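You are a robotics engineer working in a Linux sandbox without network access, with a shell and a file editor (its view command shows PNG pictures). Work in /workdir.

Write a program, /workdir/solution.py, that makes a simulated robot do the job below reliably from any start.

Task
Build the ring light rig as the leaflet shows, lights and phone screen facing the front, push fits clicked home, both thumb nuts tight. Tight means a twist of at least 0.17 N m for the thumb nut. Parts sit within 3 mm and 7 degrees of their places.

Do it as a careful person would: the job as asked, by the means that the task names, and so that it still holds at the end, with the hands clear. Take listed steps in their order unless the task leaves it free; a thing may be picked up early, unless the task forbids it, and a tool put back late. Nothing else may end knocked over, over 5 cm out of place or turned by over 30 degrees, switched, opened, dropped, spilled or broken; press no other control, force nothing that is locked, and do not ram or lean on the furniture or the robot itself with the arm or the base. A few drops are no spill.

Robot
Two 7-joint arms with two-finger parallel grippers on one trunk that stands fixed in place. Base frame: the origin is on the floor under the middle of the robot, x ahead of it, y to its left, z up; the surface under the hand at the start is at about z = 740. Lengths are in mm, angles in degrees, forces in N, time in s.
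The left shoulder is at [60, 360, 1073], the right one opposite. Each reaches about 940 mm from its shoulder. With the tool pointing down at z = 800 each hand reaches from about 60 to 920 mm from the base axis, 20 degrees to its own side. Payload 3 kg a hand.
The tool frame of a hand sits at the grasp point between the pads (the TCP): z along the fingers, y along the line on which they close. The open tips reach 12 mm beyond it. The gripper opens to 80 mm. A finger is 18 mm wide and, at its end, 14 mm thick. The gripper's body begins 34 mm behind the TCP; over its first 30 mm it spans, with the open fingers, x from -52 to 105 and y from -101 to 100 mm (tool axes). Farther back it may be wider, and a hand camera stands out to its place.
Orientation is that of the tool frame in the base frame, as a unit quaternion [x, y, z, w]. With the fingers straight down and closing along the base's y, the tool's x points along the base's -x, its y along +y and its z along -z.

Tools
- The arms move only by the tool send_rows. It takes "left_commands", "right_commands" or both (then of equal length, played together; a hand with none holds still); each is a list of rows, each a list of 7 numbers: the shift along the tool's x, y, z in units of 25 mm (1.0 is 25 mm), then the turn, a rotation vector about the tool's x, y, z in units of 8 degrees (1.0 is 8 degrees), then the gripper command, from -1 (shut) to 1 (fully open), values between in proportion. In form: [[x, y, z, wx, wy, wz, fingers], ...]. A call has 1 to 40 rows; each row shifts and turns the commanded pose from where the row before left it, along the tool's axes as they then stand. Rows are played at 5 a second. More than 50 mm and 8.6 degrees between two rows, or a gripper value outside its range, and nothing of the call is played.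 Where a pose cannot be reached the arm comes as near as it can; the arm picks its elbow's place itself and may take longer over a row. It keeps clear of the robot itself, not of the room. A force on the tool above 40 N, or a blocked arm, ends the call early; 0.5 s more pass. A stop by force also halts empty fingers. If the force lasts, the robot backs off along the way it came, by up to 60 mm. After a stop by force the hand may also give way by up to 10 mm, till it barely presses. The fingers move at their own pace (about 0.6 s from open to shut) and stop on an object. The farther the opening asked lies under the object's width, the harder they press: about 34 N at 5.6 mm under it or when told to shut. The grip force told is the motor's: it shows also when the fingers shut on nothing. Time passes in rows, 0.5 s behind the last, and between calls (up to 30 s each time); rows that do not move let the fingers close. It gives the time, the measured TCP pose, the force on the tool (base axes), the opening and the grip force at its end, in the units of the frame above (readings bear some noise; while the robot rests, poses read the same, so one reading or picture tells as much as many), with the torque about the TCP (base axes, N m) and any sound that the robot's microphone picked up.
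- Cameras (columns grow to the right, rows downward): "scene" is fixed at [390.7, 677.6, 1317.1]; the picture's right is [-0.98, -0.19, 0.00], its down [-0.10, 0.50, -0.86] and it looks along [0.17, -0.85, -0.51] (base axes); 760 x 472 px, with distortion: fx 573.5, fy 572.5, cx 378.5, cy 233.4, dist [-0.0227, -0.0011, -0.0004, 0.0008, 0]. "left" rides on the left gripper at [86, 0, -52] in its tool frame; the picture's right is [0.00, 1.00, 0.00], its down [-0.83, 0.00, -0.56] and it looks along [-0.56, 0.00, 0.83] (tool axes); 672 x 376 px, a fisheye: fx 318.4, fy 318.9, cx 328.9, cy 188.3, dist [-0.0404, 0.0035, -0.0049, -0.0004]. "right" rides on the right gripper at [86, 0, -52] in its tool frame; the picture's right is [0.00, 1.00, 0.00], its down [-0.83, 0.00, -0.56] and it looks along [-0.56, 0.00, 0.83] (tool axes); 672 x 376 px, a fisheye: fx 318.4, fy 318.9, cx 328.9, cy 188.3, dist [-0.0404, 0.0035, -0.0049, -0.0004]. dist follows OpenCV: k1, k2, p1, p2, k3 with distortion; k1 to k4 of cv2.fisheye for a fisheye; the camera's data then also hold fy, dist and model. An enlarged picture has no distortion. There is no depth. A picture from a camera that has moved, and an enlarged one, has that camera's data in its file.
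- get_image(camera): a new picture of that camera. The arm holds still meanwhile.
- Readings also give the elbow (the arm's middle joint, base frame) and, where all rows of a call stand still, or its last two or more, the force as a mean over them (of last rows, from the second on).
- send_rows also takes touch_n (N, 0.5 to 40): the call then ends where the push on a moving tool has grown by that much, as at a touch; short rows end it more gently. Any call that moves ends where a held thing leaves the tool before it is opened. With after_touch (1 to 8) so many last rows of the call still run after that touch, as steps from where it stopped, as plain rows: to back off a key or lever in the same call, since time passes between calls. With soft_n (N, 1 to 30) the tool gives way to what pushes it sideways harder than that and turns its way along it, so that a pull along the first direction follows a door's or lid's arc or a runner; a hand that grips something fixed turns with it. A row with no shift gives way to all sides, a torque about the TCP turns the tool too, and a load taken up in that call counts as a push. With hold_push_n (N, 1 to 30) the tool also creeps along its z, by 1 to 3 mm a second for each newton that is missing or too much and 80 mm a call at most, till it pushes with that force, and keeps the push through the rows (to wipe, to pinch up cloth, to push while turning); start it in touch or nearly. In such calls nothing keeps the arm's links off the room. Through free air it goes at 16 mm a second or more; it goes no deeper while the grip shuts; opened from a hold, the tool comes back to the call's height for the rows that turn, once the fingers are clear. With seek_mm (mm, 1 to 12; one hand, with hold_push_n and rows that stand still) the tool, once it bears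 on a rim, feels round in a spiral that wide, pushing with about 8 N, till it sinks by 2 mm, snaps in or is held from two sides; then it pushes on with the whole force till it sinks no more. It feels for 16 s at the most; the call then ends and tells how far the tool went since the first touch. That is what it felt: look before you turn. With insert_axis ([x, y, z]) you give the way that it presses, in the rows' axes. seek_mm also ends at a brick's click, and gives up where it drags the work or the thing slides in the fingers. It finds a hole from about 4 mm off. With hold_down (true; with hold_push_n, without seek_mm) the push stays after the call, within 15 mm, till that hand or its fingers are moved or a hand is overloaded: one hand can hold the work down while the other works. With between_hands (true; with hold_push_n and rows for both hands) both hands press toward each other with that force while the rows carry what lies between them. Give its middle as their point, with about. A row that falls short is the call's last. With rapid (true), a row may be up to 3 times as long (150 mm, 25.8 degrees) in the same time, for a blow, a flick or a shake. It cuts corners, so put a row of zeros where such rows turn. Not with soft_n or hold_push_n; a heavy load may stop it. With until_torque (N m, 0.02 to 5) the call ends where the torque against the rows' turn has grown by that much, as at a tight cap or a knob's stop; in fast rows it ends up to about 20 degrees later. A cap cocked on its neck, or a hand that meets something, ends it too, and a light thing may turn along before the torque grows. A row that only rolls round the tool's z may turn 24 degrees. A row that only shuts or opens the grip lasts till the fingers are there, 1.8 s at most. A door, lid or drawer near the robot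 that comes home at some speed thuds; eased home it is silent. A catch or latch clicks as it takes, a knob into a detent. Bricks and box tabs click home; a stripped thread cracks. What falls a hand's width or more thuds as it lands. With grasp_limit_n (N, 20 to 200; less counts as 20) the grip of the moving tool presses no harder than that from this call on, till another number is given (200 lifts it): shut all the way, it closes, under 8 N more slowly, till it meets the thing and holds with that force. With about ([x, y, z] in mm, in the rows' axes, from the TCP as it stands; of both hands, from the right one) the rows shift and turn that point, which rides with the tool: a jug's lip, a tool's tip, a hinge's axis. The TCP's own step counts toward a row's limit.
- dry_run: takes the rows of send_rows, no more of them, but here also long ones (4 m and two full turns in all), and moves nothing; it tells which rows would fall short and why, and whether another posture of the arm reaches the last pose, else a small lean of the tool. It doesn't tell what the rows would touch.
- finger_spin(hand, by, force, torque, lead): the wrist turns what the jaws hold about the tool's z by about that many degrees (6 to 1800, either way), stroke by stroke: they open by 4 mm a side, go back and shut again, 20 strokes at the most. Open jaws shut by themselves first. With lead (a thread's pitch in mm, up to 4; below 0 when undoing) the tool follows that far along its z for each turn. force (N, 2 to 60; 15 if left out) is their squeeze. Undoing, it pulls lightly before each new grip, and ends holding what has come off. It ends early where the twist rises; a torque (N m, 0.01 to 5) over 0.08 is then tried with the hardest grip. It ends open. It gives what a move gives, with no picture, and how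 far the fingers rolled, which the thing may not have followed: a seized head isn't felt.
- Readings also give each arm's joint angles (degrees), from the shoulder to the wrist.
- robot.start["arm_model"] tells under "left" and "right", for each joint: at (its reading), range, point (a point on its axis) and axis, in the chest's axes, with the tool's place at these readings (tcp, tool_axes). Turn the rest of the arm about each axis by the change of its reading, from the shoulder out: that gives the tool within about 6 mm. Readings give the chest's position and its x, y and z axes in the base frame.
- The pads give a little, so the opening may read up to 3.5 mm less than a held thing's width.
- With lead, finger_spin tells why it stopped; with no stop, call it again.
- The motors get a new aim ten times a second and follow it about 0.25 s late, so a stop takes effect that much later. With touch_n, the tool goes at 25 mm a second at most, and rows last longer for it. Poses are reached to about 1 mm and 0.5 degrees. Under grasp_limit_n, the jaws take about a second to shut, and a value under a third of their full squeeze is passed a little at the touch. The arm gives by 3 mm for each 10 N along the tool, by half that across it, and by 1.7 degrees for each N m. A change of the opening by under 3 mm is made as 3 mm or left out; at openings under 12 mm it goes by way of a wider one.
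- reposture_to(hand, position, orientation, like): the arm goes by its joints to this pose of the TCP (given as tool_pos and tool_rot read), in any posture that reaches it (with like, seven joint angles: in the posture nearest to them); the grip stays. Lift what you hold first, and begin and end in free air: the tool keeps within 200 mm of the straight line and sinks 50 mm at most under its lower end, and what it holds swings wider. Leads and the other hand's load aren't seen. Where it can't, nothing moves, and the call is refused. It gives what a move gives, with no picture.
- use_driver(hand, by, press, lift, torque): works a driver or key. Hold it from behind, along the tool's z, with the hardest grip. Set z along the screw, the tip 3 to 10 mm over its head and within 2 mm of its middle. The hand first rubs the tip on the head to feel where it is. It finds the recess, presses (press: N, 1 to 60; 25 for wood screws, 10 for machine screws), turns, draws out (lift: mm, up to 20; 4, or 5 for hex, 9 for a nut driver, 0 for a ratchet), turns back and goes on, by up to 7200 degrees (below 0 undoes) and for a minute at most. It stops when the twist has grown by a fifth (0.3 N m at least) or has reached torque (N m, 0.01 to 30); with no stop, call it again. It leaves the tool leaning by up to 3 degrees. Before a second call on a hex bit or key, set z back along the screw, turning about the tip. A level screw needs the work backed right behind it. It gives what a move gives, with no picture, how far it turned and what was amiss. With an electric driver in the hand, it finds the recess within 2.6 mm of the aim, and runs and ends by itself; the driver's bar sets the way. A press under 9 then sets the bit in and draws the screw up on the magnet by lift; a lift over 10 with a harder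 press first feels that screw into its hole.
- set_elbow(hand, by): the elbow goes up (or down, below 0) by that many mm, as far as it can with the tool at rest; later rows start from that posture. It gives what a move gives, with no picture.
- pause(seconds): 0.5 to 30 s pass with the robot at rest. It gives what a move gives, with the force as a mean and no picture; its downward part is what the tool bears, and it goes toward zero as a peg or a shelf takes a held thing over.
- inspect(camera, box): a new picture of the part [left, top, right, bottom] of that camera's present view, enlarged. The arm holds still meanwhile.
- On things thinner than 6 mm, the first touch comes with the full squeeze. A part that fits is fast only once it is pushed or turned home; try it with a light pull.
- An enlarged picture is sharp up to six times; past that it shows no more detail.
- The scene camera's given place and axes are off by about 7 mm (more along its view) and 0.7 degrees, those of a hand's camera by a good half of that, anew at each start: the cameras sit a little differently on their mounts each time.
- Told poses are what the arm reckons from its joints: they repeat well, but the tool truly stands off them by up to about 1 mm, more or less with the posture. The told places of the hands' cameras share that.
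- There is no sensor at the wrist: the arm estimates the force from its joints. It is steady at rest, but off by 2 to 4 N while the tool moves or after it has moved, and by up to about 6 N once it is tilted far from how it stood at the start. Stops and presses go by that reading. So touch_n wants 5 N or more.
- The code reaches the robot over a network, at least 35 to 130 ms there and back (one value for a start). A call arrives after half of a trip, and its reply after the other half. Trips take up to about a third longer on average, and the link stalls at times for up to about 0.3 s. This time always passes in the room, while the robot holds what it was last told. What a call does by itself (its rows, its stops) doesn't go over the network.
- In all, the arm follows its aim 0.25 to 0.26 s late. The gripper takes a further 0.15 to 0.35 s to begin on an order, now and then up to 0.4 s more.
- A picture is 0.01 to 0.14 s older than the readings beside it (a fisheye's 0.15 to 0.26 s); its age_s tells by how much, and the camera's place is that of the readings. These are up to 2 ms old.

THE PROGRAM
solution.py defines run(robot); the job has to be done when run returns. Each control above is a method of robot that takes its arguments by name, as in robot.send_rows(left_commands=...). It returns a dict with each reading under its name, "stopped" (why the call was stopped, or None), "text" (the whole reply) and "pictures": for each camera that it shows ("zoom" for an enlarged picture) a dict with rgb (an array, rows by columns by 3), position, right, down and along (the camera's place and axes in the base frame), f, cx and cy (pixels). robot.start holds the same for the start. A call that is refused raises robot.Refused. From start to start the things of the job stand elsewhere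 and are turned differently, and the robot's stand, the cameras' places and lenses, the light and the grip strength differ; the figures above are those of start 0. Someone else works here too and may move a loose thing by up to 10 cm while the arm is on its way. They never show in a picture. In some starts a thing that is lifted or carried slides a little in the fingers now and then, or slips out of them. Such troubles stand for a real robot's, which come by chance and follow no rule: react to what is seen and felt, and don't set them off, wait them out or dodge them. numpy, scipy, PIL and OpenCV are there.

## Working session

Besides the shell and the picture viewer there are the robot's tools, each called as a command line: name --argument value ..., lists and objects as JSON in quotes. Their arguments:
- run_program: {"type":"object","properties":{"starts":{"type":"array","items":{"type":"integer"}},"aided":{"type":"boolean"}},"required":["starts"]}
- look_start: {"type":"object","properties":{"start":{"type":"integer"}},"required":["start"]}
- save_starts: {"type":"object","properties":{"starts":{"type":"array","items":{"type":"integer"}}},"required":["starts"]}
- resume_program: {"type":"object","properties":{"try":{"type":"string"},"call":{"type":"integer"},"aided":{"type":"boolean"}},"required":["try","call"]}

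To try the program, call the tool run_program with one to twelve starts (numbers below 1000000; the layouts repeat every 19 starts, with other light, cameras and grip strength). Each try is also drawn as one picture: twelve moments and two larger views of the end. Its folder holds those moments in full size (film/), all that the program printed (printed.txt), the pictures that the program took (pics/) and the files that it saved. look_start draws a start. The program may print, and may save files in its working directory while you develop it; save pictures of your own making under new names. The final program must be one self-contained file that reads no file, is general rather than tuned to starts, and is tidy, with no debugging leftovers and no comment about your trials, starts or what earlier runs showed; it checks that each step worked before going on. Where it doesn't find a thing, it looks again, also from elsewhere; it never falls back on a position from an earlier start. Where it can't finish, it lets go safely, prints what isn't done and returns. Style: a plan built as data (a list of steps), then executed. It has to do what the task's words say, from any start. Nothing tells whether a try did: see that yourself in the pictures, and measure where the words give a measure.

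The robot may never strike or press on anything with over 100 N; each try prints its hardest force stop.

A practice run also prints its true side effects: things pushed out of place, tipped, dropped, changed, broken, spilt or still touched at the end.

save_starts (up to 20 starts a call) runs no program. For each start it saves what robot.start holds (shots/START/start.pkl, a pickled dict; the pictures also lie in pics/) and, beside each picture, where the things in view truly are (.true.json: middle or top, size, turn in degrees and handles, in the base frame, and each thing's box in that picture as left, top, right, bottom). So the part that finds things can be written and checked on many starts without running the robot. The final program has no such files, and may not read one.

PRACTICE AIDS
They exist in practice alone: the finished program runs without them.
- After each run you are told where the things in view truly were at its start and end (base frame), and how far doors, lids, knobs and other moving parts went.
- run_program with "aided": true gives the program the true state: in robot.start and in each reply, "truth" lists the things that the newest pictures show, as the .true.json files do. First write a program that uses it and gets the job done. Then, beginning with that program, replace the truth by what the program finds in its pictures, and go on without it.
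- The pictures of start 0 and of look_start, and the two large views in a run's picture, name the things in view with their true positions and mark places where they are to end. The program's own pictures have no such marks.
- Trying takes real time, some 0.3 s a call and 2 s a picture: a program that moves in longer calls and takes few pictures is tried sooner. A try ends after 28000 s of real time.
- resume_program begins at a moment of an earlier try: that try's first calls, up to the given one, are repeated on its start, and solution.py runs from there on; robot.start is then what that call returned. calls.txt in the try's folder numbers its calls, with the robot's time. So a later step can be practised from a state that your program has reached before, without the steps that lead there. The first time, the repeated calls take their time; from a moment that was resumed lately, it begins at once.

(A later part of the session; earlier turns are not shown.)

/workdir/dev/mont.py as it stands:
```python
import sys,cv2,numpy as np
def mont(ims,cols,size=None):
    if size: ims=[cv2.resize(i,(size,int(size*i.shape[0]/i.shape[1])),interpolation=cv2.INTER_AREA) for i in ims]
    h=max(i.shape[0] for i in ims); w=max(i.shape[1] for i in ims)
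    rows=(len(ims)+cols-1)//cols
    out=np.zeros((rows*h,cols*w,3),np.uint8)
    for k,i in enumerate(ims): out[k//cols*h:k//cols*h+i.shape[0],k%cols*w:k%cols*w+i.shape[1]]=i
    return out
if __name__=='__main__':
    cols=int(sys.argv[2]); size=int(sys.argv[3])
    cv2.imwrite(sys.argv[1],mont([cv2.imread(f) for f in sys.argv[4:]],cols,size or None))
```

```bash
cd /workdir && cat src/60_planning.py src/65_looking.py
```

```text
# ---------------------------------------------------------------------------------------------
# Planning ways through the air
# ---------------------------------------------------------------------------------------------

MARGIN = 22.0


def freedom(arm, q):
    """For each posture how far the arm and its load are from everything else, up to a little over MARGIN."""
    cell, tools = arm.cell, arm.model.forward(q)
    hand, least = hand_balls(tools, arm.width), np.inf
    if arm.load:
        points = apply(tools @ inverse(arm.grasp), arm.load.kind.outer_points)
        hand = joined(hand, (points, np.zeros(points.shape[1])))
        least = points[..., 0].mean(1) - cell.table[0, 0]
    balls = joined(arm.model.balls(q), hand)
    return np.minimum(least, np.min([cell.room(*balls, [arm.load], MARGIN + 5), above_table(*balls), before_robot(*hand),
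                                     ball_gap(*balls, arm.other.balls()) - 10], 0))


def leg_is_clear(arm, a, b, free_a, free_b):
    """Whether the arm may turn its joints evenly from a to b; near a tight end less room will do."""
    rough = arm.balls(np.linspace(a, b, 9))[0]
    length = np.linalg.norm(np.diff(rough, axis=0), axis=2).max(1).sum()
    share = np.linspace(0, 1, 3 + int(length / 18))[1:-1]
    needed = np.minimum(MARGIN - 4, np.minimum(free_a + 0.1 * share * length, free_b + 0.1 * (1 - share) * length) - 4)
    return all(np.all(freedom(arm, a + np.outer(share[k::4], b - a)) >= needed[k::4]) for k in range(min(4, len(share))))


def way_points(arm, start, goal, rng):
    """Postures above and between two others."""
    share = np.r_[np.zeros(16), np.ones(16), rng.random(60)]
    lift = np.r_[np.tile([25, 50, 80, 120, 160, 200, 250, 300], 4), rng.uniform(20, 320, 60)]
    inward = np.r_[np.tile(np.repeat([0, 0.25], 8), 2), rng.uniform(0, 0.4, 60)]
    seeds = start + np.outer(share, goal - start)
    tools = arm.model.forward(seeds)
    tools[:, :2, 3] += inward[:, None] * ((400, arm.model.shoulder[1]) - tools[:, :2, 3])
    tools[32:, :2, 3] += rng.normal(0, 50, (60, 2))
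    tools[:, 2, 3] = np.minimum(tools[:, 2, 3] + lift, 1280)
    return arm.model.solve(tools, seeds, 14, relax=0.0)[0]


def find_way(arm, goal, rng):
    """The postures by which the arm gets to the goal soonest, keeping a load low; or None."""
    q = np.vstack([arm.joints, goal, way_points(arm, arm.joints, goal, rng)])
    free = freedom(arm, q)
    if free[1] < 2:
        return None
    keep = (free >= MARGIN) | (np.arange(len(q)) < 2)
    q, free = q[keep], free[keep]
    height = arm.model.forward(q)[:, 2, 3] - TABLE
    cost = (1 + cdist(q, q) / 60) * (1 + np.maximum.outer(height, height) / (150 if arm.load else 1500))
    clear = set()
    for _ in range(120):
        total, before = dijkstra(cost, indices=0, return_predecessors=True)
        if np.isinf(total[1]):
            return None
        way = [1]
        while way[0]:
            way.insert(0, before[way[0]])
        for a, b in zip(way, way[1:]):
            if (a, b) not in clear and not leg_is_clear(arm, q[a], q[b], free[a], free[b]):
                cost[a, b] = cost[b, a] = np.inf
                break
            clear.add((a, b))
        else:
            return q[way]
    return None


def stages(arm, a, b):
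    """The postures up to b that keep each of the robot's own moves close to a straight line."""
    path = arm.model.forward(np.linspace(a, b, 9))[:, :3, 3]
    bulge = np.linalg.norm(path - np.linspace(path[0], path[-1], 9), axis=1).max()
    if bulge < 100 and path[:, 2].min() > path[[0, -1], 2].min() - 25 and np.abs(b - a).max() < 150:
        return [b]
    return stages(arm, a, (a + b) / 2) + stages(arm, (a + b) / 2, b)


def travel(arm, goal, q, make_room=True):
    """Takes the tool to the goal, in a posture like q, by a way that is clear of everything."""
    q, rng = arm.model.solve(goal[None], q, 12, relax=0.0)[0][0], np.random.default_rng(0)
    if apart(arm.tool, goal)[0] < 1.5 and np.abs(q - arm.joints).max() < 2:
        return
    way = find_way(arm, q, rng)
    if way is None and make_room and not arm.other.load:
        park(arm.other)
    for _ in range(3):
        way = find_way(arm, q, rng) if way is None else way
    if way is None:
        raise Trouble(f"the {arm.side} arm finds no clear way")
    for via in [stage for a, b in zip(way, way[1:]) for stage in stages(arm, a, b)][:-1]:
        arm.reposture(arm.model.forward(via)[0], via)
    arm.reposture(goal, q)


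def park(arm):
    """Takes an empty hand up and out to its own side."""
    goal = pose((380, 1.3 * arm.model.shoulder[1], 1120), axes(-Z, Y))
    travel(arm, goal, arm.model.postures([goal])[0][0], make_room=False)


# ---------------------------------------------------------------------------------------------
# Choosing grasps
# ---------------------------------------------------------------------------------------------

Holds = namedtuple("Holds", "number grasp width place q cost")
Sweep = namedtuple("Sweep", "spare rise back rolls", defaults=[(0,)])
Task = namedtuple("Task", "thing goal sweep upright", defaults=[False])
Route = namedtuple("Route", "cost arm hold")
Exchange = namedtuple("Exchange", "cost at grasp width giver_q taker_q")
PICKING, LAYING = Sweep(spare=16, rise=50, back=70), Sweep(spare=12, rise=35, back=60)
HANDOVER = 6.0


def holds(arm, thing, places, grasps, sweep, upright=False):
    """The ways in which the arm can hold a thing at one of these places. The fingers must be able to open by
    sweep.spare there, and the hand to rise, to draw back and to roll as far as the sweep says."""
    cell, (place, number) = arm.cell, np.indices((len(places), len(grasps.poses))).reshape(2, -1)
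    tools = places[place] @ grasps.poses[number]
    tilt, slant = np.degrees(np.arccos(np.clip(-tools[:, 2, 2], -1, 1))), np.abs(tools[:, 2, 1])
    cost = grasps.costs[number] + (tilt / 55) ** 2 + 8 * slant * (1 - slant)
    found = Holds(number, grasps.poses[number], grasps.widths[number], places[place], tools, cost)
    reach = np.linalg.norm(tools[:, :3, 3] - 207 * tools[:, :3, 2] - arm.model.shoulder, axis=1)
    found = pick_out(found, (tilt < (5 if upright else 110)) & (reach < 800))
    moves = [(0, turn(Z, roll)) for roll in sweep.rolls] + [(0, shift(z=-sweep.back * k / 3)) for k in (1, 2, 3)]
    moves += [(sweep.rise * k / 2, np.eye(4)) for k in (1, 2)]
    least = np.full(len(found.cost), 12.0)
    for rise, step in moves:
        centres, radii = hand_balls(shift(z=rise) @ found.q @ step, np.minimum(found.width + sweep.spare, 80))
        radii = radii + 4 * (radii > 11)
        keep = (above_table(centres, radii) > 1.7) & (before_robot(centres, radii) > 0)
        least[keep] = np.minimum(least[keep], cell.room(centres[keep], radii, [thing], 12))
        found, least = pick_out(found, keep & (least > 1.7)), least[keep & (least > 1.7)]
    tools = found.q
    q, strain = arm.model.postures(tools)
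    found = found._replace(q=q, cost=found.cost + strain + 2 * (1 - least / 12) ** 2)
    found, tools = pick_out(found, strain < 8), tools[strain < 8]
    for rise, step in [moves[0], moves[len(sweep.rolls) - 1], moves[-3], moves[-1]][len(sweep.rolls) < 2:]:
        q, reached = arm.model.solve(shift(z=rise) @ tools @ step, found.q, 10, relax=0.0)
        balls = arm.model.balls(q)
        keep = reached & (np.minimum(cell.room(*balls, [thing]), above_table(*balls)) > 12) & (arm.model.strain(q) < 9)
        found, tools = pick_out(found, keep), tools[keep]
    return pick_out(found, np.argsort(found.cost))


def best_per_grasp(found):
    """The cheapest hold of each grasp, in the order of their costs."""
    return pick_out(found, np.sort(np.unique(found.number, return_index=True)[1]))


def picks(arm, thing):
    """The holds by which the arm can lift a thing from where it lies; those that have failed cost more."""
    grasps, twins = thing.kind.grasps, thing.pose @ thing.kind.symmetry
    flat = np.abs((twins[:, None] @ grasps.poses)[..., 2, 1]) < 0.2
    found = holds(arm, thing, twins[flat.any(1)], pick_out(grasps, flat.any(0)), PICKING)
    tools, cost = found.place @ found.grasp, found.cost.copy()
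    cost[np.abs(tools[:, 2, 1]) > 0.2] = np.inf
    cost += [3 * alike(tool, thing.bad_grasps, 15) for tool in tools]
    found = found._replace(number=np.flatnonzero(flat.any(0))[found.number], cost=cost)
    return best_per_grasp(pick_out(found, np.argsort(cost)[:np.isfinite(cost).sum()]))


def puts(arm, task, grasps):
    """The holds, of these grasps, by which the arm can put a task's thing at its goal."""
    return holds(arm, task.thing, task.goal @ task.thing.kind.symmetry, grasps, task.sweep, task.upright)


def present_grasp(arm):
    return Grasps(arm.grasp[None], np.array([arm.held_width]), np.zeros(1))


def exchange(giver, thing, grasp, width, wanted):
    """How a giver with this grasp can hand a thing over so that the taker has one of the wanted holds; or None."""
    taker, cell, rng = giver.other, giver.cell, np.random.default_rng(0)
    seconds = (thing.kind.symmetry[:, None] @ wanted.grasp).reshape(-1, 4, 4)
    widths, cost = np.tile(wanted.width, len(thing.kind.symmetry)), np.tile(wanted.cost, len(thing.kind.symmetry))
    given = joined(*[(centres[0], radii) for back in (0, 20, 40, 60)
                     for centres, radii in [hand_balls(grasp @ shift(z=-back), min(width + 10, 80))]])
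    for back in (0, 20, 45):
        gap = ball_gap(*hand_balls(seconds @ shift(z=-back), np.minimum(widths + 14, 80)), given)
        seconds, widths, cost = seconds[gap > 3], widths[gap > 3], (cost + np.clip(1 - gap / 15, 0, 1))[gap > 3]
    if not len(cost):
        return None
    cost = cost + seconds[:, :3, 2] @ grasp[:3, 2]
    pair = rng.choice(np.argsort(cost)[:40], 6000)
    at = np.tile(np.eye(4), (len(pair), 1, 1))
    at[:, :3, :3] = Rotation.random(len(pair), rng).as_matrix()
    at[:, :3, 3] = rng.uniform((cell.table[0, 0] + 70, -220, 860), (cell.table[0, 0] + 260, 220, 1100), (len(pair), 3))
    at = at @ shift(*-grasp[:3, 3])
    tools, toward = {giver: at @ grasp, taker: at @ seconds[pair]}, -np.sign(giver.model.shoulder[1])
    keep = np.all([(T[:, 2, 2] < 0.1) & (T[:, 0, 2] > -0.5) for T in tools.values()], 0)
    keep = np.flatnonzero(keep & (toward * (tools[giver][:, 1, 2] - tools[taker][:, 1, 2]) > 0.5))[:400]
    at, pair, total, q = at[keep], pair[keep], cost[pair[keep]] + at[keep, 2, 3] / 150 - 6, {}
    points = apply(at, thing.kind.outer_points)
    free = np.minimum(cell.room(points, np.zeros(points.shape[1]), [thing], 40), above_table(points, 0))
    for arm in tools:
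        tools[arm] = tools[arm][keep]
        q[arm], strain = arm.model.postures(tools[arm])
        back, reached = arm.model.solve(tools[arm] @ shift(z=-70), q[arm], 10, relax=0.0)
        for balls in arm.balls(q[arm]), arm.balls(back):
            free = np.min([free, cell.room(*balls, [thing], 40), above_table(*balls)], 0)
        total = np.where(reached, total + strain, np.inf)
    for k in np.argsort(np.where(free > 30, total, np.inf))[:30]:
        arms = [arm.model.balls(q[arm][k]) for arm in (giver, taker)]
        wholes = [(centres[0], radii) for arm in (taker, giver) for centres, radii in [arm.balls(q[arm][k][None])]]
        if free[k] > 30 and total[k] < 30 and min(ball_gap(*links, whole)[0] for links, whole in zip(arms, wholes)) > 40:
            return Exchange(total[k], at[k], seconds[pair[k]], widths[pair[k]], q[giver][k], q[taker][k])
    return None


def route(task, options):
    """The cheapest way to get a task's thing to its goal, given each arm's picks: directly or by a handover."""
    best = Route(np.inf, None, None)
    for arm, found in options.items():
        for first in range(0, len(found.cost), 24):
            some = pick_out(found, slice(first, first + 24))
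            if some.cost[0] > best.cost - 0.3:
                break
            ends = puts(arm, task, Grasps(some.grasp, some.width, some.cost))
            if len(ends.cost) and ends.cost[0] < best.cost:
                best = Route(ends.cost[0], arm, pick_out(some, ends.number[0]))
    for arm, found in options.items():
        if best.cost > HANDOVER + 3 and len(found.cost) and task.thing.kind.light:
            wanted, tried = best_per_grasp(puts(arm.other, task, task.thing.kind.grasps)), []
            for hold in (pick_out(found, k) for k in range(len(found.cost) * bool(len(wanted.cost)))):
                if len(tried) < 10 and hold.cost + wanted.cost[0] + HANDOVER < best.cost and not alike(hold.grasp, tried, 25):
                    tried.append(hold.grasp)
                    meeting = exchange(arm, task.thing, hold.grasp, hold.width, wanted)
                    if meeting and hold.cost + meeting.cost + HANDOVER < best.cost:
                        best = Route(hold.cost + meeting.cost + HANDOVER, arm, hold)
    return best


def alike(T, others, within):
    """Whether one of the other poses is within so many mm and degrees of this one."""
    return any(max(apart(T, other)) < within for other in others)


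def free_spots(cell, thing, turned, wish):
    """Poses on the table, turned in one of these ways, at which the thing is clear of all else; those near the
    wished position and with room about them come first."""
    spots = np.mgrid[tuple(slice(low, high, 15) for low, high in cell.table.T)].reshape(2, -1).T
    spots = np.array([shift(x, y, TABLE) for x, y in spots[np.argsort(np.linalg.norm(spots - wish, axis=1))[:2000]]])
    poses = (spots[:, None] @ turned).reshape(-1, 4, 4)
    points = thing.kind.outer_points[::2]
    poses = poses[inside(cell.table, apply(poses, points), 15).all(1)]
    room = np.concatenate([cell.room(apply(part, points), np.zeros(len(points)), [thing], 40)
                           for part in np.array_split(poses, 1 + len(poses) // 1000)])
    cost = np.linalg.norm(poses[:, :2, 3] - wish, axis=1) / 100 + 3 * (1 - room / 40) ** 2
    return poses[room > 12][np.argsort(cost[room > 12])]


def viewpoint(eye, focus, subjects):
    """A pose and posture in which a free hand's camera sees these things near the focus, from another side than
    the other hand's camera does."""
    cell, worker = eye.cell, eye.other
    shapes, busy = [(thing.kind.hull, thing.pose) for thing in cell.placed()], worker.balls()
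    groups = []
    for thing in subjects:
        points = apply(thing.pose, thing.kind.hull.skin + thing.kind.hull.skin_normal)
        points = points[np.argsort(np.linalg.norm(points - focus, axis=1))[:300]]
        groups.append(points[::max(1, len(points) // 40)])
    first = unit((worker.tool @ CAMERA)[:3, 3] - focus)
    tools, cost = [eye.tool], [-1.0]
    for azimuth, elevation, far in itertools.product(range(0, 360, 20), (12, 28, 48), (220, 320, 450)):
        outward = (turn(Z, azimuth) @ turn(Y, -elevation))[:3, 0]
        if np.linalg.norm(focus + far * outward - eye.model.shoulder) < 850:
            for roll in (0, 50, -50, 100, -100, 180):
                tools.append(pose(focus + far * outward, axes(-outward, Z)) @ turn(Z, roll) @ inverse(CAMERA))
                cost.append(0.0)
    tools, cost = np.array(tools), np.array(cost)
    if angle_between(apply(inverse(tools[0] @ CAMERA), focus), Z) > 18:
        cost[0] = np.inf
    hand = hand_balls(tools, eye.width)
    free = np.min([cell.room(*hand, enough=40), above_table(*hand), before_robot(*hand), ball_gap(*hand, busy) - 20], 0)
    tools, cost = tools[free > 35], cost[free > 35]
    q, strain = eye.model.postures(tools)
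    links = eye.model.balls(q)
    free = np.min([cell.room(*links, enough=40), above_table(*links), ball_gap(*links, busy) - 20], 0)
    cameras = (tools @ CAMERA)[:, :3, 3]
    cost += np.where(free > 35, strain, np.inf) + np.linalg.norm(cameras - focus, axis=1) / 200
    cost += 1 / (1.01 - (unit(cameras - focus) @ first) ** 2) + np.linalg.norm(q - eye.joints, axis=1) / 150
    seen = {}
    for k in np.flatnonzero(np.isfinite(cost)):
        key = tuple(cameras[k].round())
        if key not in seen:
            seen[key] = sum(np.log(0.01 + in_sight(points, cameras[k], busy, shapes).mean()) for points in groups)
        cost[k] -= 1.5 * seen[key]
    if not np.isfinite(cost).any():
        raise Trouble(f"the {eye.side} camera finds no place to look from")
    return tools[np.argmin(cost)], q[np.argmin(cost)]


# ---------------------------------------------------------------------------------------------
# Looking
# ---------------------------------------------------------------------------------------------

# Hand, the camera's position, the spot it looks at, and where the bottom of its picture points.
LOOKOUTS = [
    ("right", (620, -580, 1190), (590, -480, TABLE), -X),
    ("left", (620, 230, 1190), (590, 100, TABLE), -X),
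    ("left", (300, 150, 1190), (600, 80, TABLE), X),
    ("right", (620, -200, 1190), (610, -220, TABLE), -X),
    ("right", (300, -400, 1190), (660, -330, TABLE), X),
]
MORE_LOOKOUTS = [
    ("left", (480, 0, 1170), (780, -100, TABLE), X),
    ("right", (480, -600, 1120), (780, -500, TABLE), X),
    ("left", (480, 400, 1120), (760, 250, TABLE), X),
]


def look_from(cell, lookouts):
    views = []
    for side, position, spot, down in lookouts:
        arm = cell.arms[SIDES.index(side)]
        tool = pose(position, axes(np.subtract(spot, position), down)) @ inverse(CAMERA)
        try:
            travel(arm, tool, arm.model.postures([tool])[0][0])
        except Trouble as trouble:
            print(f"A look is left out: {trouble}")
        views.append(arm.look())
    return views


def calibrate(cell, views, reach):
    """Fits all that was found, and the hand cameras' mounts, to the views; gives the views corrected."""
    things = [thing for thing in cell.placed() if thing.kind.pinches]
    result = fit([lying(thing.kind, thing.pose) for thing in things], views, cell.shapes(things), reach, (0.5, 0.05), (4, 0.5))
    for thing, T in zip(things, result.poses):
        thing.pose = T
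    for arm, twist in zip(cell.arms, result.mounts):
        arm.mount = arm.mount @ from_twist(twist)
    return [view.moved(result.mounts[SIDES.index(view.side)]) for view in views]


def find(cell, thing, views, area=None, shake=(1, 0.15)):
    """Searches the views for a thing lying on the table or on the base."""
    floors = (TABLE,) if cell.unexplored or not thing.kind.light else (TABLE, TABLE + 20)
    search = Search(thing.kind, views, cell.shapes([thing]), cell.table)
    thing.pose = search.at_rest(cell.table if area is None else area, floors, shake)
    if thing.name == "phone" and thing.pose is not None and thing.pose[2, 2] > 0.9:
        cell.things["phone rest"].pose = thing.pose @ shift(z=TABLE - thing.pose[2, 3])


def explore(cell):
    """Finds the table and all things on it, the large ones first, and calibrates the hand cameras on them."""
    views = look_from(cell, LOOKOUTS)
    for arm in cell.arms:
        arm.wood = np.mean([view.wood for view in views if view.side == arm.side], 0)
    cell.table = find_table(views)
    for more in ([], MORE_LOOKOUTS):
        if cell.missing():
            views += look_from(cell, more)
        for thing in cell.missing():
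            find(cell, thing, views, shake=(1, 0.15) if cell.placed() else (3, 0.4))
            if thing.name in ("base", "cross bar") and thing.pose is not None:
                views = calibrate(cell, views, 10)
    if cell.missing():
        raise Trouble("not found: " + ", ".join(thing.name for thing in cell.missing()))
    calibrate(cell, views, 4)
    cell.unexplored = []
    trace_survey(cell, views)  # dev


def look_around(cell):
    """Finds what is lost, and whatever else no longer lies where it did."""
    views = []
    for lookouts in (LOOKOUTS, MORE_LOOKOUTS):
        views += look_from(cell, lookouts)
        for thing in cell.placed():
            if thing.kind.pinches and not thing.mounted:
                search = Search(thing.kind, views, cell.shapes([thing]), cell.table)
                thing.pose = search.best([lying(thing.kind, thing.pose, 4)], least=0.33)
        for thing in cell.missing():
            find(cell, thing, views)
        trace_survey(cell, views)  # dev
        if not cell.missing():
            return
    raise Trouble("not found: " + ", ".join(thing.name for thing in cell.missing()))


def around(thing, margin=10.0):
    """The corners of a box around a thing."""
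    shape = thing.kind.shape
    return apply(thing.pose, np.array(list(itertools.product(*zip(shape.low - margin, shape.high + margin)))))


def locate(arm, thing):
    """Measures a loose thing before the hand, and searches if it is gone. Tells whether it lay where expected."""
    cell, before = arm.cell, thing.pose
    view = arm.look(around(thing))
    found = Search(thing.kind, [view], cell.shapes([thing]), cell.table).best([lying(thing.kind, before, 5)], (0.1, 0.02), 0.33)
    trace_look(cell, [view], [thing], [found], "locate")  # dev
    if found is not None and max(apart(found, before)) < 7:
        thing.pose = found
        return True
    views = [view, arm.look()]
    find(cell, thing, views, apply(before, thing.kind.shape.middle)[:2] + np.array([[-170], [170]]))
    trace_look(cell, views, [thing], [thing.pose], "search")  # dev
    if thing.pose is None:
        raise Trouble(f"the {thing.name} is no longer where it was")
    thing.pose = thing.kind.twin(thing.pose, before)
    return max(apart(thing.pose, before)) < 7


def in_fingers(arm, spread):
    """The guess that the load is about where it was, but for sliding between the pads."""
    return Guess(arm.load.kind.shape, arm.load.pose, arm.tool, np.array([spread, 0.6, spread, 1.0, spread, 1.0]))


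def on_rig(thing, spread=3.0):
    return Guess(thing.kind.shape, thing.pose, thing.pose, np.array([spread, spread, 1.0, 0.7, 0.7, spread]))


def both_look(cell, focus, things):
    points = np.vstack([apply(thing.pose, thing.kind.shape.edge) for thing in things])
    near = np.linalg.norm(points - focus, axis=1)
    points = np.vstack([points[near < max(70, 1.5 * near.min())], focus + 25 * np.eye(3), focus - 25 * np.eye(3)])
    return [arm.look(points) for arm in cell.arms]


def find_rig(cell):
    """Searches for the base near where it was, and moves all that is mounted on it along."""
    base, rig = cell.things["base"], [thing for thing in cell.placed() if thing.mounted]
    views, before = [arm.look() for arm in cell.arms], base.pose
    area = before[:2, 3] + np.array([[-170], [170]])
    found = Search(base.kind, views, cell.shapes(rig + [base]), cell.table).at_rest(area)
    if found is None:
        raise Trouble("the base cannot be seen")
    for thing in rig:
        thing.pose = found @ inverse(before) @ thing.pose
    return max(apart(found, before)) < 5


def measure(arm, host, focus, reach):
    """Measures the load and the host together, with both cameras; tells whether the pictures bore both out."""
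    cell, load = arm.cell, arm.load
    views = both_look(cell, focus, [load, host])
    others = cell.shapes([load, host])
    result = fit([in_fingers(arm, 5), on_rig(host)], views, others, reach)
    if result.support[0] < 0.35:
        search = Search(load.kind, views, cell.shapes([load]), cell.table)
        starts = np.array([arm.tool @ shift(x, 0, z) @ turn(Y, a) for x in (-6, 6) for z in (-6, 6) for a in range(-40, 41, 20)])
        poses = search.climb(starts @ inverse(arm.grasp), starts, np.eye(6)[[0, 2, 4]])
        guesses = [in_fingers(arm, 8)._replace(pose=T) for T in [load.pose, *poses[search.leading(poses, 4)]]]
        result = max([fit([guess, on_rig(host)], views, others) for guess in guesses], key=lambda fitted: fitted.support[0])
    trace_look(cell, views, [load, host], result.poses, f"measure {result.support.round(2)}")  # dev
    if result.support.min() > 0.22:
        load.pose, host.pose = result.poses
        arm.grasp = inverse(load.pose) @ arm.tool
    return result.support.min() > 0.22
```

```bash
cd /workdir && cat src/70_skills.py src/80_plan.py dev/hook.py dev/mock.py dev/build.py
```

```text
# ---------------------------------------------------------------------------------------------
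# Skills
# ---------------------------------------------------------------------------------------------

TOUCH = 8.0
HOVER = 30.0


def pick(cell, task):
    """Lifts a task's thing by a grasp from which it can get to its goal; gives the arm that holds it."""
    thing = task.thing
    for _ in range(4):
        _, arm, hold = route(task, {arm: picks(arm, thing) for arm in cell.arms})
        if arm is None:
            raise Trouble(f"no hand can get the {thing.name} to its place")
        thing.pose = hold.place
        travel(arm, hold.place @ hold.grasp @ shift(z=-PICKING.back), hold.q)
        arm.grip(hold.width + PICKING.spare)
        if not locate(arm, thing):
            continue
        goal, hover = thing.pose @ hold.grasp, arm.tool
        arm.move(goal @ shift(z=-0.6 * PICKING.back), goal, touch_n=TOUCH)
        try:
            if apart(arm.tool, goal)[0] > 3:
                raise Trouble(f"the fingers met something on the way to the {thing.name}")
            arm.take(thing, hold.width)
        except Trouble:
            arm.move(hover)
            if locate(arm, thing):
                thing.bad_grasps.append(goal)
            continue
        arm.glide(shift(z=0.5 * PICKING.rise) @ arm.tool, shift(z=PICKING.rise) @ arm.tool, step=10)
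        return arm
    raise Trouble(f"the {thing.name} could not be picked up")


def hand_over(giver, task):
    """Passes the load to the other hand, in a grasp by which that can put it at its goal."""
    taker, thing, cell = giver.other, giver.load, giver.cell
    wanted = best_per_grasp(puts(taker, task, thing.kind.grasps))
    meeting = exchange(giver, thing, giver.grasp, giver.held_width, wanted)
    if meeting is None:
        put_aside(giver)
        raise Trouble(f"the {thing.name} has to be taken anew")
    travel(giver, meeting.at @ giver.grasp, meeting.giver_q)
    travel(taker, thing.pose @ meeting.grasp @ shift(z=-70), meeting.taker_q)
    taker.grip(meeting.width + 14)
    views = both_look(cell, apply(thing.pose, meeting.grasp[:3, 3]), [thing])
    result = fit([in_fingers(giver, 6)], views, cell.shapes([thing]), 12)
    trace_look(cell, views, [thing], result.poses, f"handover {result.support.round(2)}")  # dev
    giver.grasp = inverse(result.poses[0]) @ giver.tool
    goal, hover = result.poses[0] @ meeting.grasp, taker.tool
    taker.move(goal @ shift(z=-45), goal, touch_n=TOUCH)
    try:
        if apart(taker.tool, goal)[0] > 3:
            raise Trouble(f"the hands met while passing the {thing.name}")
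        taker.take(thing, meeting.width)
    except Trouble:
        taker.move(hover)
        raise
    giver.release(giver.held_width + 12)
    giver.glide(giver.tool @ shift(z=-70), step=12)
    return taker


def bring(cell, task):
    """Gets a task's thing above its goal, into a hand that can put it there; gives that arm and the exact goal."""
    arm = cell.holder(task.thing) or pick(cell, task)
    if not len(puts(arm, task, present_grasp(arm)).cost):
        arm = hand_over(arm, task)
    ends = puts(arm, task, present_grasp(arm))
    if not len(ends.cost):
        put_aside(arm)
        raise Trouble(f"the {task.thing.name} has to be taken anew")
    best = np.argmin(ends.cost + np.linalg.norm(ends.q - arm.joints, axis=1) / 200)
    travel(arm, shift(z=task.sweep.rise) @ ends.place[best] @ arm.grasp, ends.q[best])
    return arm, ends.place[best]


def let_go(arm, sweep):
    arm.release(arm.held_width + sweep.spare + 2)
    arm.glide(arm.tool @ shift(z=-sweep.back), step=12)


def lay_down(arm, place):
    """Lowers the load from just above a place on the table until it stands, and lets go."""
    thing = arm.load
    arm.move(shift(z=6) @ place @ arm.grasp, step=8, touch_n=TOUCH)
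    arm.move(shift(z=-8) @ place @ arm.grasp, step=1.5, touch_n=TOUCH)
    thing.pose = shift(z=place[2, 3] - thing.pose[2, 3]) @ thing.pose
    let_go(arm, LAYING)


def put_aside(arm):
    """Lays the load on a free spot of the table, in any pose in which it can lie."""
    thing, cell = arm.load, arm.cell
    rests = [rest for rest in thing.kind.rests if apply(rest, thing.kind.shape.points)[:, 2].min() < 1]
    turned = np.array([turn(Z, yaw) @ rest for rest in rests for yaw in range(0, 360, 45)])
    turned = turned[(turned @ arm.grasp)[:, 2, 2] < -0.3]
    if len(turned):
        places = free_spots(cell, thing, turned[:16], (cell.table[0, 0] + 180, 0.4 * arm.model.shoulder[1]))[:3000:7]
        ends = holds(arm, thing, places, present_grasp(arm), LAYING)
        if len(ends.cost):
            travel(arm, shift(z=LAYING.rise) @ ends.place[0] @ arm.grasp, ends.q[0])
            return lay_down(arm, ends.place[0])
    raise Trouble(f"there is no place to lay the {thing.name} down")


def task_of(cell, step):
    rolls = (-30, 0, 30) if step.skill is screw_on else (0,)
    return Task(cell.things[step.part], cell.things[step.host].pose @ shift(*step.seat),
                Sweep(10, step.depth + HOVER, 60, rolls), step.skill is screw_on)


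def building_cost(cell, place, limit):
    """The cost of all later steps, were the base to stand at this place."""
    poses, total = {thing: thing.pose for thing in cell.things.values()}, 0.0
    cell.things["base"].pose = place
    for step in PLAN:
        if step.host and total < limit:
            task = task_of(cell, step)
            total += min(route(task, {arm: picks(arm, task.thing) for arm in cell.arms}).cost, 100) ** 1.5
            task.thing.pose = task.goal
    for thing, T in poses.items():
        thing.pose = T
    return total


def stand(cell, step):
    """Stands the base where all parts can be brought to it, with its front toward the robot."""
    base, tried = cell.things[step.part], []
    turned = np.array([turn(Z, yaw - 90) for yaw in (0, -15, 15, -30, 30)])
    best, least = None, np.inf
    for place in free_spots(cell, base, turned, (cell.table[0, 0] + 200, -130)):
        if len(tried) < 14 and not any(apart(place, other)[0] + 2 * apart(place, other)[1] < 65 for other in tried):
            tried.append(place)
            cost = building_cost(cell, place, least)
            trace(f"base at {to_twist(place)[[0, 1, 5]].round()}: {cost:.1f}")  # dev
            if cost < least and route(Task(base, place, LAYING, True), {arm: picks(arm, base) for arm in cell.arms}).arm:
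                best, least = place, cost
    if best is None:
        raise Trouble("there is no free place for the base")
    arm, place = bring(cell, Task(base, best, LAYING, True))
    lay_down(arm, place)
    locate(arm, base)
    base.mounted = True


def seat_of(cell, step):
    """The pose that the part is to have on its host, turned most like the pose that it has."""
    part = cell.things[step.part]
    return part.kind.twin(cell.things[step.host].pose @ shift(*step.seat), part.pose)


def offset(cell, step):
    """The twist by which the part is off its seat."""
    twist = to_twist(inverse(seat_of(cell, step)) @ cell.things[step.part].pose)
    return twist * (1, 1, 1, 1, 1, not cell.things[step.part].kind.round)


def steer(arm, goal):
    """Moves to a goal nearby, and again while the readings show the tool beside it."""
    for _ in range(4):
        if arm.move(goal, step=8, swing=3, touch_n=TOUCH) or np.linalg.norm((arm.tool - goal)[:2, 3]) < 0.35:
            break


def line_up(cell, step):
    """Brings the part to just above its host's peg, stud or socket; gives the arm that holds it."""
    part, host = cell.things[step.part], cell.things[step.host]
    arm, place = bring(cell, task_of(cell, step))
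    focus = apply(place, (0, 0, step.depth + 5))
    travel(arm.other, *viewpoint(arm.other, focus, [part, host]))
    for gap, reach in ((HOVER, 10), (6, 4), (4, 3)):
        if not measure(arm, host, focus, reach):
            if not find_rig(cell):
                raise Trouble("the rig has been moved")
            raise Trouble(f"the {part.name} cannot be made out above the {host.name}")
        off = offset(cell, step)
        trace(f"{part.name} off {off.round(1)}")  # dev
        steer(arm, seat_of(cell, step) @ shift(z=step.depth + (6 if gap > 6 else 2.5)) @ arm.grasp)
        if gap <= 6 and np.linalg.norm(off[:2]) < 1.2 and np.linalg.norm(off[3:]) < 2:
            break
    return arm


def check(cell, step):
    """Measures how the part sits on its host."""
    part, host = cell.things[step.part], cell.things[step.host]
    views = both_look(cell, apply(part.pose, part.kind.shape.middle), [part, host])
    guess = Guess(part.kind.shape, part.pose, part.pose, np.array([2, 2, 6, 3, 3, 4.0]))
    result = fit([guess, on_rig(host)], views, cell.shapes([part, host]), 6)
    trace_look(cell, views, [part, host], result.poses, f"check {result.support.round(2)}")  # dev
    part.pose, host.pose = result.poses
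    part.pose = part.kind.twin(part.pose, host.pose)
    trace(f"{part.name} sits {offset(cell, step).round(1)}")  # dev
    part.mounted = True


def set_on(cell, step):
    arm = line_up(cell, step)
    seat = seat_of(cell, step)
    arm.move(seat @ shift(z=-8) @ arm.grasp, step=1.5, touch_n=TOUCH)
    trace(f"lowered {offset(cell, step).round(1)}")  # dev
    let_go(arm, task_of(cell, step).sweep)
    check(cell, step)


def push_on(cell, step):
    arm = line_up(cell, step)
    seat = seat_of(cell, step)
    arm.move(seat @ shift(z=-8) @ arm.grasp, step=1.5, touch_n=TOUCH)
    trace(f"lowered {offset(cell, step).round(1)}")  # dev
    arm.move(seat @ shift(z=-22) @ arm.grasp, step=1.0, touch_n=25)
    trace(f"pushed {offset(cell, step).round(1)}")  # dev
    let_go(arm, task_of(cell, step).sweep)
    check(cell, step)


def screw_on(cell, step):
    arm = line_up(cell, step)
    seat = seat_of(cell, step)
    arm.move(seat @ shift(z=-8) @ arm.grasp, step=1.0, touch_n=6)
    trace(f"lowered {offset(cell, step).round(1)}")  # dev
    nut = arm.load
    arm.load = None
    for _ in range(12):
        reply = cell.call("finger_spin", hand=arm.side, by=360 if step.seat[0] < 0 else 55, lead=1.0, torque=0.25)
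        trace(reply["text"][:300])  # dev
        if reply["stopped"]:
            break
    nut.pose = arm.tool @ inverse(arm.grasp)
    arm.opening = arm.width
    let_go(arm, task_of(cell, step).sweep)
    check(cell, step)


# ---------------------------------------------------------------------------------------------
# The plan
# ---------------------------------------------------------------------------------------------

# All things, in the order in which they are searched for.
THINGS = [("base", base), ("leaflet", leaflet), ("ring light", ring_light), ("cross bar", bar), ("phone", phone),
          ("microphone holder", holder), ("phone cradle", cradle), ("fill light", fill_light),
          ("microphone", microphone), ("foam windshield", foam), ("first thumb nut", thumb_nut),
          ("second thumb nut", thumb_nut), ("column", column), ("phone rest", phone_rest)]

# A part goes on its host, at `seat` in the host's frame, coming straight down over the last `depth` mm.
Step = namedtuple("Step", "skill part host seat depth", defaults=[None, None, None])
PLAN = [
    Step(stand, "base"),
    Step(push_on, "column", "base", (0, 10, 20), 22),
    Step(set_on, "cross bar", "column", (0, 0, 90), 34),
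    Step(set_on, "microphone holder", "cross bar", (-70, 0, 12), 19),
    Step(set_on, "fill light", "cross bar", (70, 0, 12), 19),
    Step(screw_on, "first thumb nut", "cross bar", (-70, 0, 18), 13),
    Step(screw_on, "second thumb nut", "cross bar", (70, 0, 18), 13),
    Step(push_on, "microphone", "microphone holder", (-56, 0, 6), 26),
    Step(push_on, "foam windshield", "microphone", (0, 0, 40), 31),
    Step(push_on, "ring light", "cross bar", (0, 0, 12), 22),
    Step(push_on, "phone cradle", "cross bar", (0, -52, 12), 18),
    Step(set_on, "phone", "phone cradle", (0, 0, 27), 27),
]
TRIES = 3


def carry_out(cell, step):
    """Tries a step until it has worked; tells whether it has."""
    for _ in range(TRIES):
        try:
            if cell.unexplored:
                explore(cell)
            elif cell.missing():
                look_around(cell)
            step.skill(cell, step)
            return True
        except Trouble as trouble:
            print(f"{step.part}: {trouble}")
    return False


def run(robot):
    cell = Cell(robot, {name: Thing(name, kind()) for name, kind in THINGS})
    for step in PLAN:
        if trace_step(cell, step):  # dev
            continue  # dev
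        if not carry_out(cell, step):
            print(f"Not done: {step.part}")
            break
# ---- development hooks
import pickle, base64, time, zlib
DEBUG = False
np.set_printoptions(precision=2, suppress=True, linewidth=200)
class Dev: calls=0; pics=0; clock=0; truth=[]; resume=None; stop=None; start=None; raw=True
def trace(text): print(f"[{Dev.calls} t{Dev.clock:.0f}] {text}")
def trace_call(cell, control, a):
    r=cell.reading; Dev.clock=r['clock']
    if control=='pause': return
    side=a.get('hand') or ('left' if 'left_commands' in a else 'right'); arm=cell.arms[SIDES.index(side)]
    rows=a.get(side+'_commands')
    extra={k:v for k,v in a.items() if k not in('hand','left_commands','right_commands','position','orientation','like')}
    trace(f"  {side[0]} {control[:6]} {len(rows) if rows else ''} {extra or ''} -> {r[side+'_tool_pos']} F{r[side+'_ft_force']} M{r[side+'_moment']} w{r[side+'_grip_width']}"
          +(f" dq{np.abs(arm.joints-a['like']).max():.0f}" if 'like' in a else '')+(f" HEARD {r['heard']}" if r.get('heard') else '')+(f" STOP {r['stopped'][:110]}" if r['stopped'] else ''))
TRUE_NAME={'base':'weighted base','phone':'pink phone','column':'square column','first thumb nut':'thumb nut','second thumb nut':'thumb nut'}
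def true_gap(thing,T):
    if T is None: return 'NONE'
    m=apply(T,thing.kind.hull.middle); c=[t for t in Dev.truth if t['name']==TRUE_NAME.get(thing.name,thing.name)]
    if not c: return ''
    t=min(c,key=lambda t:np.linalg.norm(m-t['centre'])); return f"vs truth {(m-t['centre']).round(1)} (z {t['foot_top_z']} yaw {t['yaw']} tilt {t['tilt']})"
def draw(view,items,others):
    im=np.ascontiguousarray(view.image[...,::-1].astype(np.uint8))
    for i,(sh,T) in enumerate(items):
        for u in view.project(apply(T,sh.edge[view.visible_edges(sh,T,items[:i]+items[i+1:]+others)])):
            cv2.circle(im,tuple((u*16).astype(int).tolist()),14,[(0,255,0),(255,0,255)][i%2],-1,cv2.LINE_AA,4)
    return im
def trace_look(cell, views, things, poses, text):
    Dev.pics+=1
    trace(f"#{Dev.pics} {text}: "+'; '.join(f"{t.name} {'' if T is None else apply(T,t.kind.hull.middle).round(1)} {true_gap(t,T)}" for t,T in zip(things,poses)))
    items=[(t.kind.shape,T) for t,T in zip(things,poses) if T is not None]
    ims=[draw(v,items,cell.shapes(things)) for v in views]; h=max(i.shape[0] for i in ims)
    cv2.imwrite(f"look{Dev.pics:03}.jpg",np.hstack([np.pad(i,((0,h-i.shape[0]),(0,0),(0,0))) for i in ims]))
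    keep(f"look{Dev.pics:03}",cell,views,dict(things=[t.name for t in things],poses=poses))
def keep(name,cell,views,more):
    if Dev.raw:
        slim=[{k:(cv2.imencode('.jpg',v.astype(np.uint8),[1,97])[1] if k=='image' else v) for k,v in view.__dict__.items() if k!='hues'} for view in views]
        pickle.dump(dict(views=slim,state=state_of(cell),truth=Dev.truth,**more),open(name+'.pkl','wb'))
def trace_survey(cell, views):
    Dev.pics+=1
    trace(f"#{Dev.pics} survey table {cell.table[0]} mounts {[to_twist(a.mount).round(1) for a in cell.arms]}")
    for t in cell.things.values(): print('     ',t.name,'' if t.pose is None else f"{apply(t.pose,t.kind.hull.middle).round()} up {t.pose[2,:3].round(1)}",true_gap(t,t.pose)[:32])
    ims=[draw(v,[(t.kind.shape,t.pose) for t in cell.placed()],[]) for v in views]; ims+=[0*ims[0]]*(len(ims)%2)
    cv2.imwrite(f"look{Dev.pics:03}.jpg",np.vstack([np.hstack(ims[k:k+2]) for k in range(0,len(ims),2)]))
    keep(f"look{Dev.pics:03}",cell,views,{})
def state_of(cell):
    return dict(things={n:{k:v for k,v in t.__dict__.items() if k!='kind'} for n,t in cell.things.items()},table=cell.table,explored=not cell.unexplored,calls=Dev.calls,pics=Dev.pics,start=Dev.start,
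        reading={k:v for k,v in cell.reading.items() if k not in('pictures','truth','text')},
        arms=[dict(mount=a.mount,wood=a.wood,opening=a.opening,grasp=a.grasp,held_width=a.held_width,load=a.load and a.load.name,wide={k:v for k,v in a.wide.__dict__.items() if k in('focal','centre','fisheye','lens','size')} if hasattr(a,'wide') else None) for a in cell.arms])
def restore(cell,s):
    for n,d in s['things'].items(): cell.things[n].__dict__.update(d)
    cell.table=s['table']
    if s['explored']: cell.unexplored=[]
    for a,d in zip(cell.arms,s['arms']):
        a.__dict__.update(d); a.load=d['load'] and cell.things[d['load']]
        if d['wide']: a.wide=View.__new__(View); a.wide.__dict__.update(d['wide'])
def trace_step(cell, step):
    k=PLAN.index(step)
    if Dev.resume:
        if k<Dev.resume['step']: return True
        restore(cell,Dev.resume); Dev.pics=Dev.resume['pics']; cell.moving=True; Dev.resume=None
    if Dev.stop is not None and k>Dev.stop: return True
    trace(f"===== step {k} {step.part} (cpu {time.process_time():.0f})")
    pickle.dump(dict(state_of(cell),step=k),open(f'state{k}.pkl','wb'))
class Proxy:
    def __init__(s,robot):
        s.r=robot; s.Refused=robot.Refused; s.start=dict(robot.start)
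        if Dev.resume: s.start={**Dev.resume['start'],**Dev.resume['reading']}; Dev.calls=Dev.resume['calls']
        Dev.start={k:v for k,v in s.start.items() if k not in('pictures','truth','text')}
    def __getattr__(s,name):
        def f(**a):
            Dev.calls+=1; r=getattr(s.r,name)(**a)
            if r.get('truth'): Dev.truth=r['truth']+[t for t in Dev.truth if t['name'] not in [u['name'] for u in r['truth']]]
            return r
        return f
_run=run
def run(robot): _run(Proxy(robot))
"""kinematic dry run of the whole plan: perception is stubbed with the truth"""
import os,sys,types,time
os.makedirs('/tmp/mock',exist_ok=True); sys.path.insert(0,'/workdir/dev')
import lib
from lib import *
G=lib.__dict__
exec(open('/workdir/dev/hook.py').read(),G); os.chdir('/tmp/mock')
NAME={'weighted base':'base','pink phone':'phone','square column':'column','thumb nut':'first thumb nut'}
VERB='-v' in sys.argv
class Robot:
    class Refused(Exception): pass
    def __init__(s,st):
        s.start=st; s.rd={k:v for k,v in st.items() if k not in('pictures','truth')}; s.K={h:Kinematics(st,h) for h in SIDES}; s.n=0; s.reps=0
    def put(s,h,T,q):
        q,ok=s.K[h].solve(T[None],q,20,relax=0.0)
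        if not ok[0]: print('  !! unreachable',h,T[:3,3])
        s.rd[h+'_tool_pos']=T[:3,3].tolist(); s.rd[h+'_tool_rot']=Rotation.from_matrix(T[:3,:3]).as_quat().tolist(); s.rd[h+'_joint angles']=q[0].tolist()
    def out(s,dt): s.n+=1; s.rd['clock']+=dt; return dict(s.rd,stopped=None,text='')
    def reposture_to(s,hand,position,orientation,like):
        s.reps+=1; s.put(hand,pose(position,Rotation.from_quat(orientation).as_matrix()),np.array(like)); return s.out(3)
    def pause(s,seconds): return s.out(seconds)
    def finger_spin(s,**k): return dict(s.out(10),stopped='tight')
    def send_rows(s,touch_n=None,**k):
        for h in SIDES:
            rows=k.get(h+'_commands')
            if rows:
                T=pose(s.rd[h+'_tool_pos'],Rotation.from_quat(s.rd[h+'_tool_rot']).as_matrix())
                for r in rows: T=T@from_twist(np.r_[np.array(r[:3])*25,np.array(r[3:6])*8])
                s.put(h,T,np.array(s.rd[h+'_joint angles'])); w=(rows[-1][6]+1)*40
                s.rd[h+'_grip_width']=w if w>0 else Robot.width; n=len(rows)
        return s.out(0.6+0.2*n)
_take=Arm.take
def take(self,thing,width): Robot.width=width-1; _take(self,thing,width)
Arm.take=take
def check(cell,step):
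    p=cell.things[step.part]; p.pose=cell.things[step.host].pose@shift(*step.seat); p.mounted=True
_ho=G['hand_over']
def ho(g,t): print('  handover',t.thing.name); return _ho(g,t)
def fit_stub(guesses,*a,**k): return Fit([g.pose for g in guesses],np.ones(len(guesses)),None)
_fit=G['fit']
def setup(n):
    st,views,truth=load_survey(n); G['fit']=_fit
    table=find_table(views); k=leaflet(); leaf=Search(k,views,[],table).at_rest(table,shake=(3,.4))
    def explore(cell):
        look_from(cell,LOOKOUTS)
        for t in truth:
            m=NAME.get(t['name'],t['name'])
            if cell.things[m].pose is not None: m='second thumb nut'
            k=cell.things[m].kind; T=true_pose(t,k)
            if k.round and t['tilt']>45: T=min([T@turn(Z,a) for a in range(0,360,5)],key=lambda A:abs(A[2,0]))
            cell.things[m].pose=T
        cell.things['leaflet'].pose=leaf; cell.table=table; cell.unexplored=[]
    G.update(explore=explore,fit=fit_stub)
    return st
Arm.look=lambda s,p=None:None
G.update(locate=lambda a,t:True,measure=lambda *a:True,check=check,hand_over=ho,trace_look=lambda *a:0,both_look=lambda *a:[])
if not VERB: G.update(trace_call=lambda *a:0,trace=lambda t:print(t,end='; ') if 'base at' in t else 0)
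if __name__=='__main__':
    for n in [int(a) for a in sys.argv[1:] if a!='-v']:
        r=Robot(setup(n)); t0=time.time(); print('== start',n)
        G['run'](r); print('\ndone: calls',r.n,'repostures',r.reps,'clock %.0f cpu %.0f'%(r.rd['clock'],time.time()-t0))
"""build.py final | dev [stop=K] [resume=runs/xxx/stateK.pkl] [extra=file] [raw=0]"""
import sys,glob,re,pickle,base64,zlib
opt=dict(a.split('=') for a in sys.argv[2:])
s=''.join(open(f).read() for f in sorted(glob.glob('/workdir/src/*.py')))
if sys.argv[1]=='final':
    s=''.join(l for l in s.splitlines(True) if not l.rstrip().endswith('# dev'))
else:
    s+='\n\n'+open('/workdir/dev/hook.py').read()
    if 'stop' in opt: s+=f"Dev.stop={opt['stop']}\n"
    if 'raw' in opt: s+=f"Dev.raw={opt['raw']}\n"
    if 'resume' in opt:
        b=open(opt['resume'],'rb').read(); print('resume at call',pickle.loads(b)['calls'])
        s+=f"Dev.resume=pickle.loads(zlib.decompress(base64.b64decode({base64.b64encode(zlib.compress(b))!r})))\n"
    if 'extra' in opt: s+=open(opt['extra']).read()
compile(s,'solution','exec'); open('/workdir/solution.py','w').write(s); print(len(s.splitlines()),'lines')
```

View /workdir/start0/pics/000_scene.png

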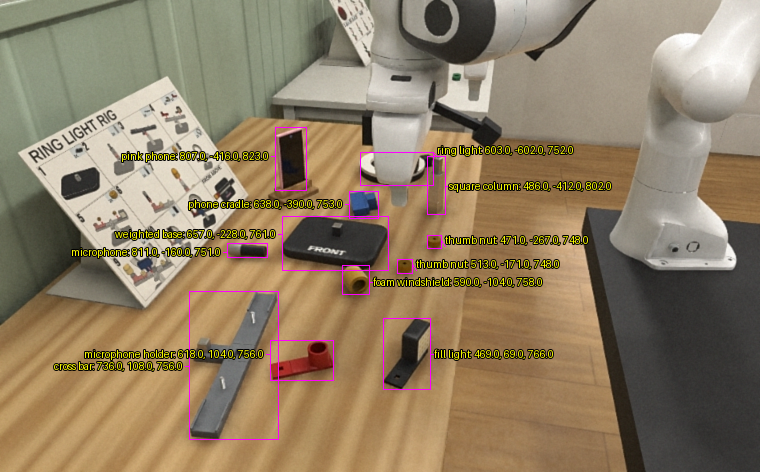

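```bash
cd /workdir && cat dev/lib.py dev/t8.py && ls shots | head -30 && ls runs && ls pics | head -30
```

```text
import glob,pickle,sys,time,json,os
sys.path.insert(0,'/workdir/dev')
from mont import mont
for _f in sorted(glob.glob('/workdir/src/*.py')): exec(compile(open(_f).read(),_f,'exec'))
np.set_printoptions(precision=2,suppress=True,linewidth=170)
TN={'weighted base':'base','cross bar':'bar','microphone holder':'holder','fill light':'fill_light','pink phone':'phone','square column':'column','thumb nut':'thumb_nut','microphone':'microphone','foam windshield':'foam','ring light':'ring_light','phone cradle':'cradle','phone rest':'phone_rest','leaflet':'leaflet'}
def true_pose(t,kind):
    n=TN[t['name']]; R=turn(Z,t['yaw'])
    R={'ring_light':R@turn(X,-90),'cradle':R@turn(X,98),'microphone':R@turn(Z,180)@turn(Y,90),'foam':R@turn(Z,180)@turn(Y,88)}.get(n,R) if t['tilt']>45 else R
    return pose(t['centre'])@R@shift(*-kind.shape.middle)
def overlay(view,items,scale=1,col=(0,255,0)):
    im=cv2.resize(view.image[...,::-1].astype(np.uint8),None,fx=scale,fy=scale,interpolation=cv2.INTER_CUBIC).copy()
    for i,(sh,T) in enumerate(items):
        idx=view.visible_edges(sh,T,[(s,t) for j,(s,t) in enumerate(items) if j!=i])
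        for u in view.project(apply(T,sh.edge[idx])):
            cv2.circle(im,tuple(((u+0.5)*scale*16-8).astype(int)),12,col,-1,cv2.LINE_AA,4)
    return im
def load_survey(n,run='011'):
    out,truth=pickle.load(open(f'/workdir/runs/{run}_start{n}/survey.pkl','rb'))
    st=out[0][2]; K={h:Kinematics(st,h) for h in('left','right')}; views=[]
    for side,pic,rd in out:
        balls=[]
        for h in K:
            q=np.array([rd[h+'_joint angles']]); T=pose(rd[h+'_tool_pos'],Rotation.from_quat(rd[h+'_tool_rot']).as_matrix())
            c,r=joined(K[h].balls(q),hand_balls(T,rd[h+'_grip_width'])); balls.append((c[0],r))
        v=View(pic,side,np.eye(4),joined(*balls)); views.append(v)
    T=[]
    for t in truth:
        if not any(t['name']==u['name'] and np.abs(np.subtract(t['centre'],u['centre'])).max()<5 for u in T): T.append(t)
    return st,views,T
DEBUG=False
from lib import *
import types
KI={n:globals()[n]() for n in TN.values()}
ORDER=[('column','base',(0,10,20),22),('bar','column',(0,0,90),34),('holder','bar',(-70,0,12),19),('fill_light','bar',(70,0,12),19),('thumb_nut','bar',(-70,0,18),13),('thumb_nut2','bar',(70,0,18),13),
('microphone','holder',(-56,0,6),26),('foam','microphone',(0,0,40),31),('ring_light','bar',(0,0,12),22),('cradle','bar',(0,-52,12),18),('phone','cradle',(0,0,27),27)]
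def world(n):
    st,views,truth=load_survey(n); things={}
    for t in truth:
        m=TN[t['name']]; k=KI[m]; T=true_pose(t,k)
        if k.round and t['tilt']>45:
            T=min([T@turn(Z,a) for a in range(0,360,5)],key=lambda A:abs(A[2,0]))
        if m in things: m+='2'
        things[m]=Thing(m,k); things[m].pose=T
    cell=Cell(types.SimpleNamespace(start=st),things); cell.table=find_table(views); cell.unexplored=[]
    t=things.setdefault('leaflet',Thing('leaflet',KI['leaflet'])); t.pose=Search(t.kind,views,[],cell.table).at_rest(cell.table,shake=(3,.4))
    return cell
if __name__=='__main__':
  for n in map(int,sys.argv[1:]):
    cell=world(n); th=cell.things; b=th['base']; b.pose=pose(b.pose[:3,3])@turn(Z,-90); out=[]; t0=time.time()
    for m,h,seat,depth in ORDER:
        t=th[m]; goal=th[h].pose@shift(*seat); nut='nut' in m; t1=time.time()
        opt={a:picks(a,t) for a in cell.arms}
        r=direct_route(t,goal,Sweep(10,depth+30,60,(-30,0,30) if nut else (0,)),nut,opt)
        out.append(f"{m[:4]} {len(opt[cell.arms[0]].cost)}/{len(opt[cell.arms[1]].cost)} "+(f"{r[1].side[0]}{r[0]:.1f}" if r else 'NO'))
        t.pose=goal
    print(n,b.pose[:2,3],'%.0fs'%(time.time()-t0),' | '.join(out))
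0
1
10
11
12
13
14
15
16
17
18
2
3
4
5
6
7
8
9
002_start0
003_start0
004_start0
005_start4
006_start2
007_start2
008_start2
009_start0
010_start0
011_start0
011_start1
011_start2
011_start3
011_start4
011_start5
011_start6
011_start7
011_start8
011_start9
```

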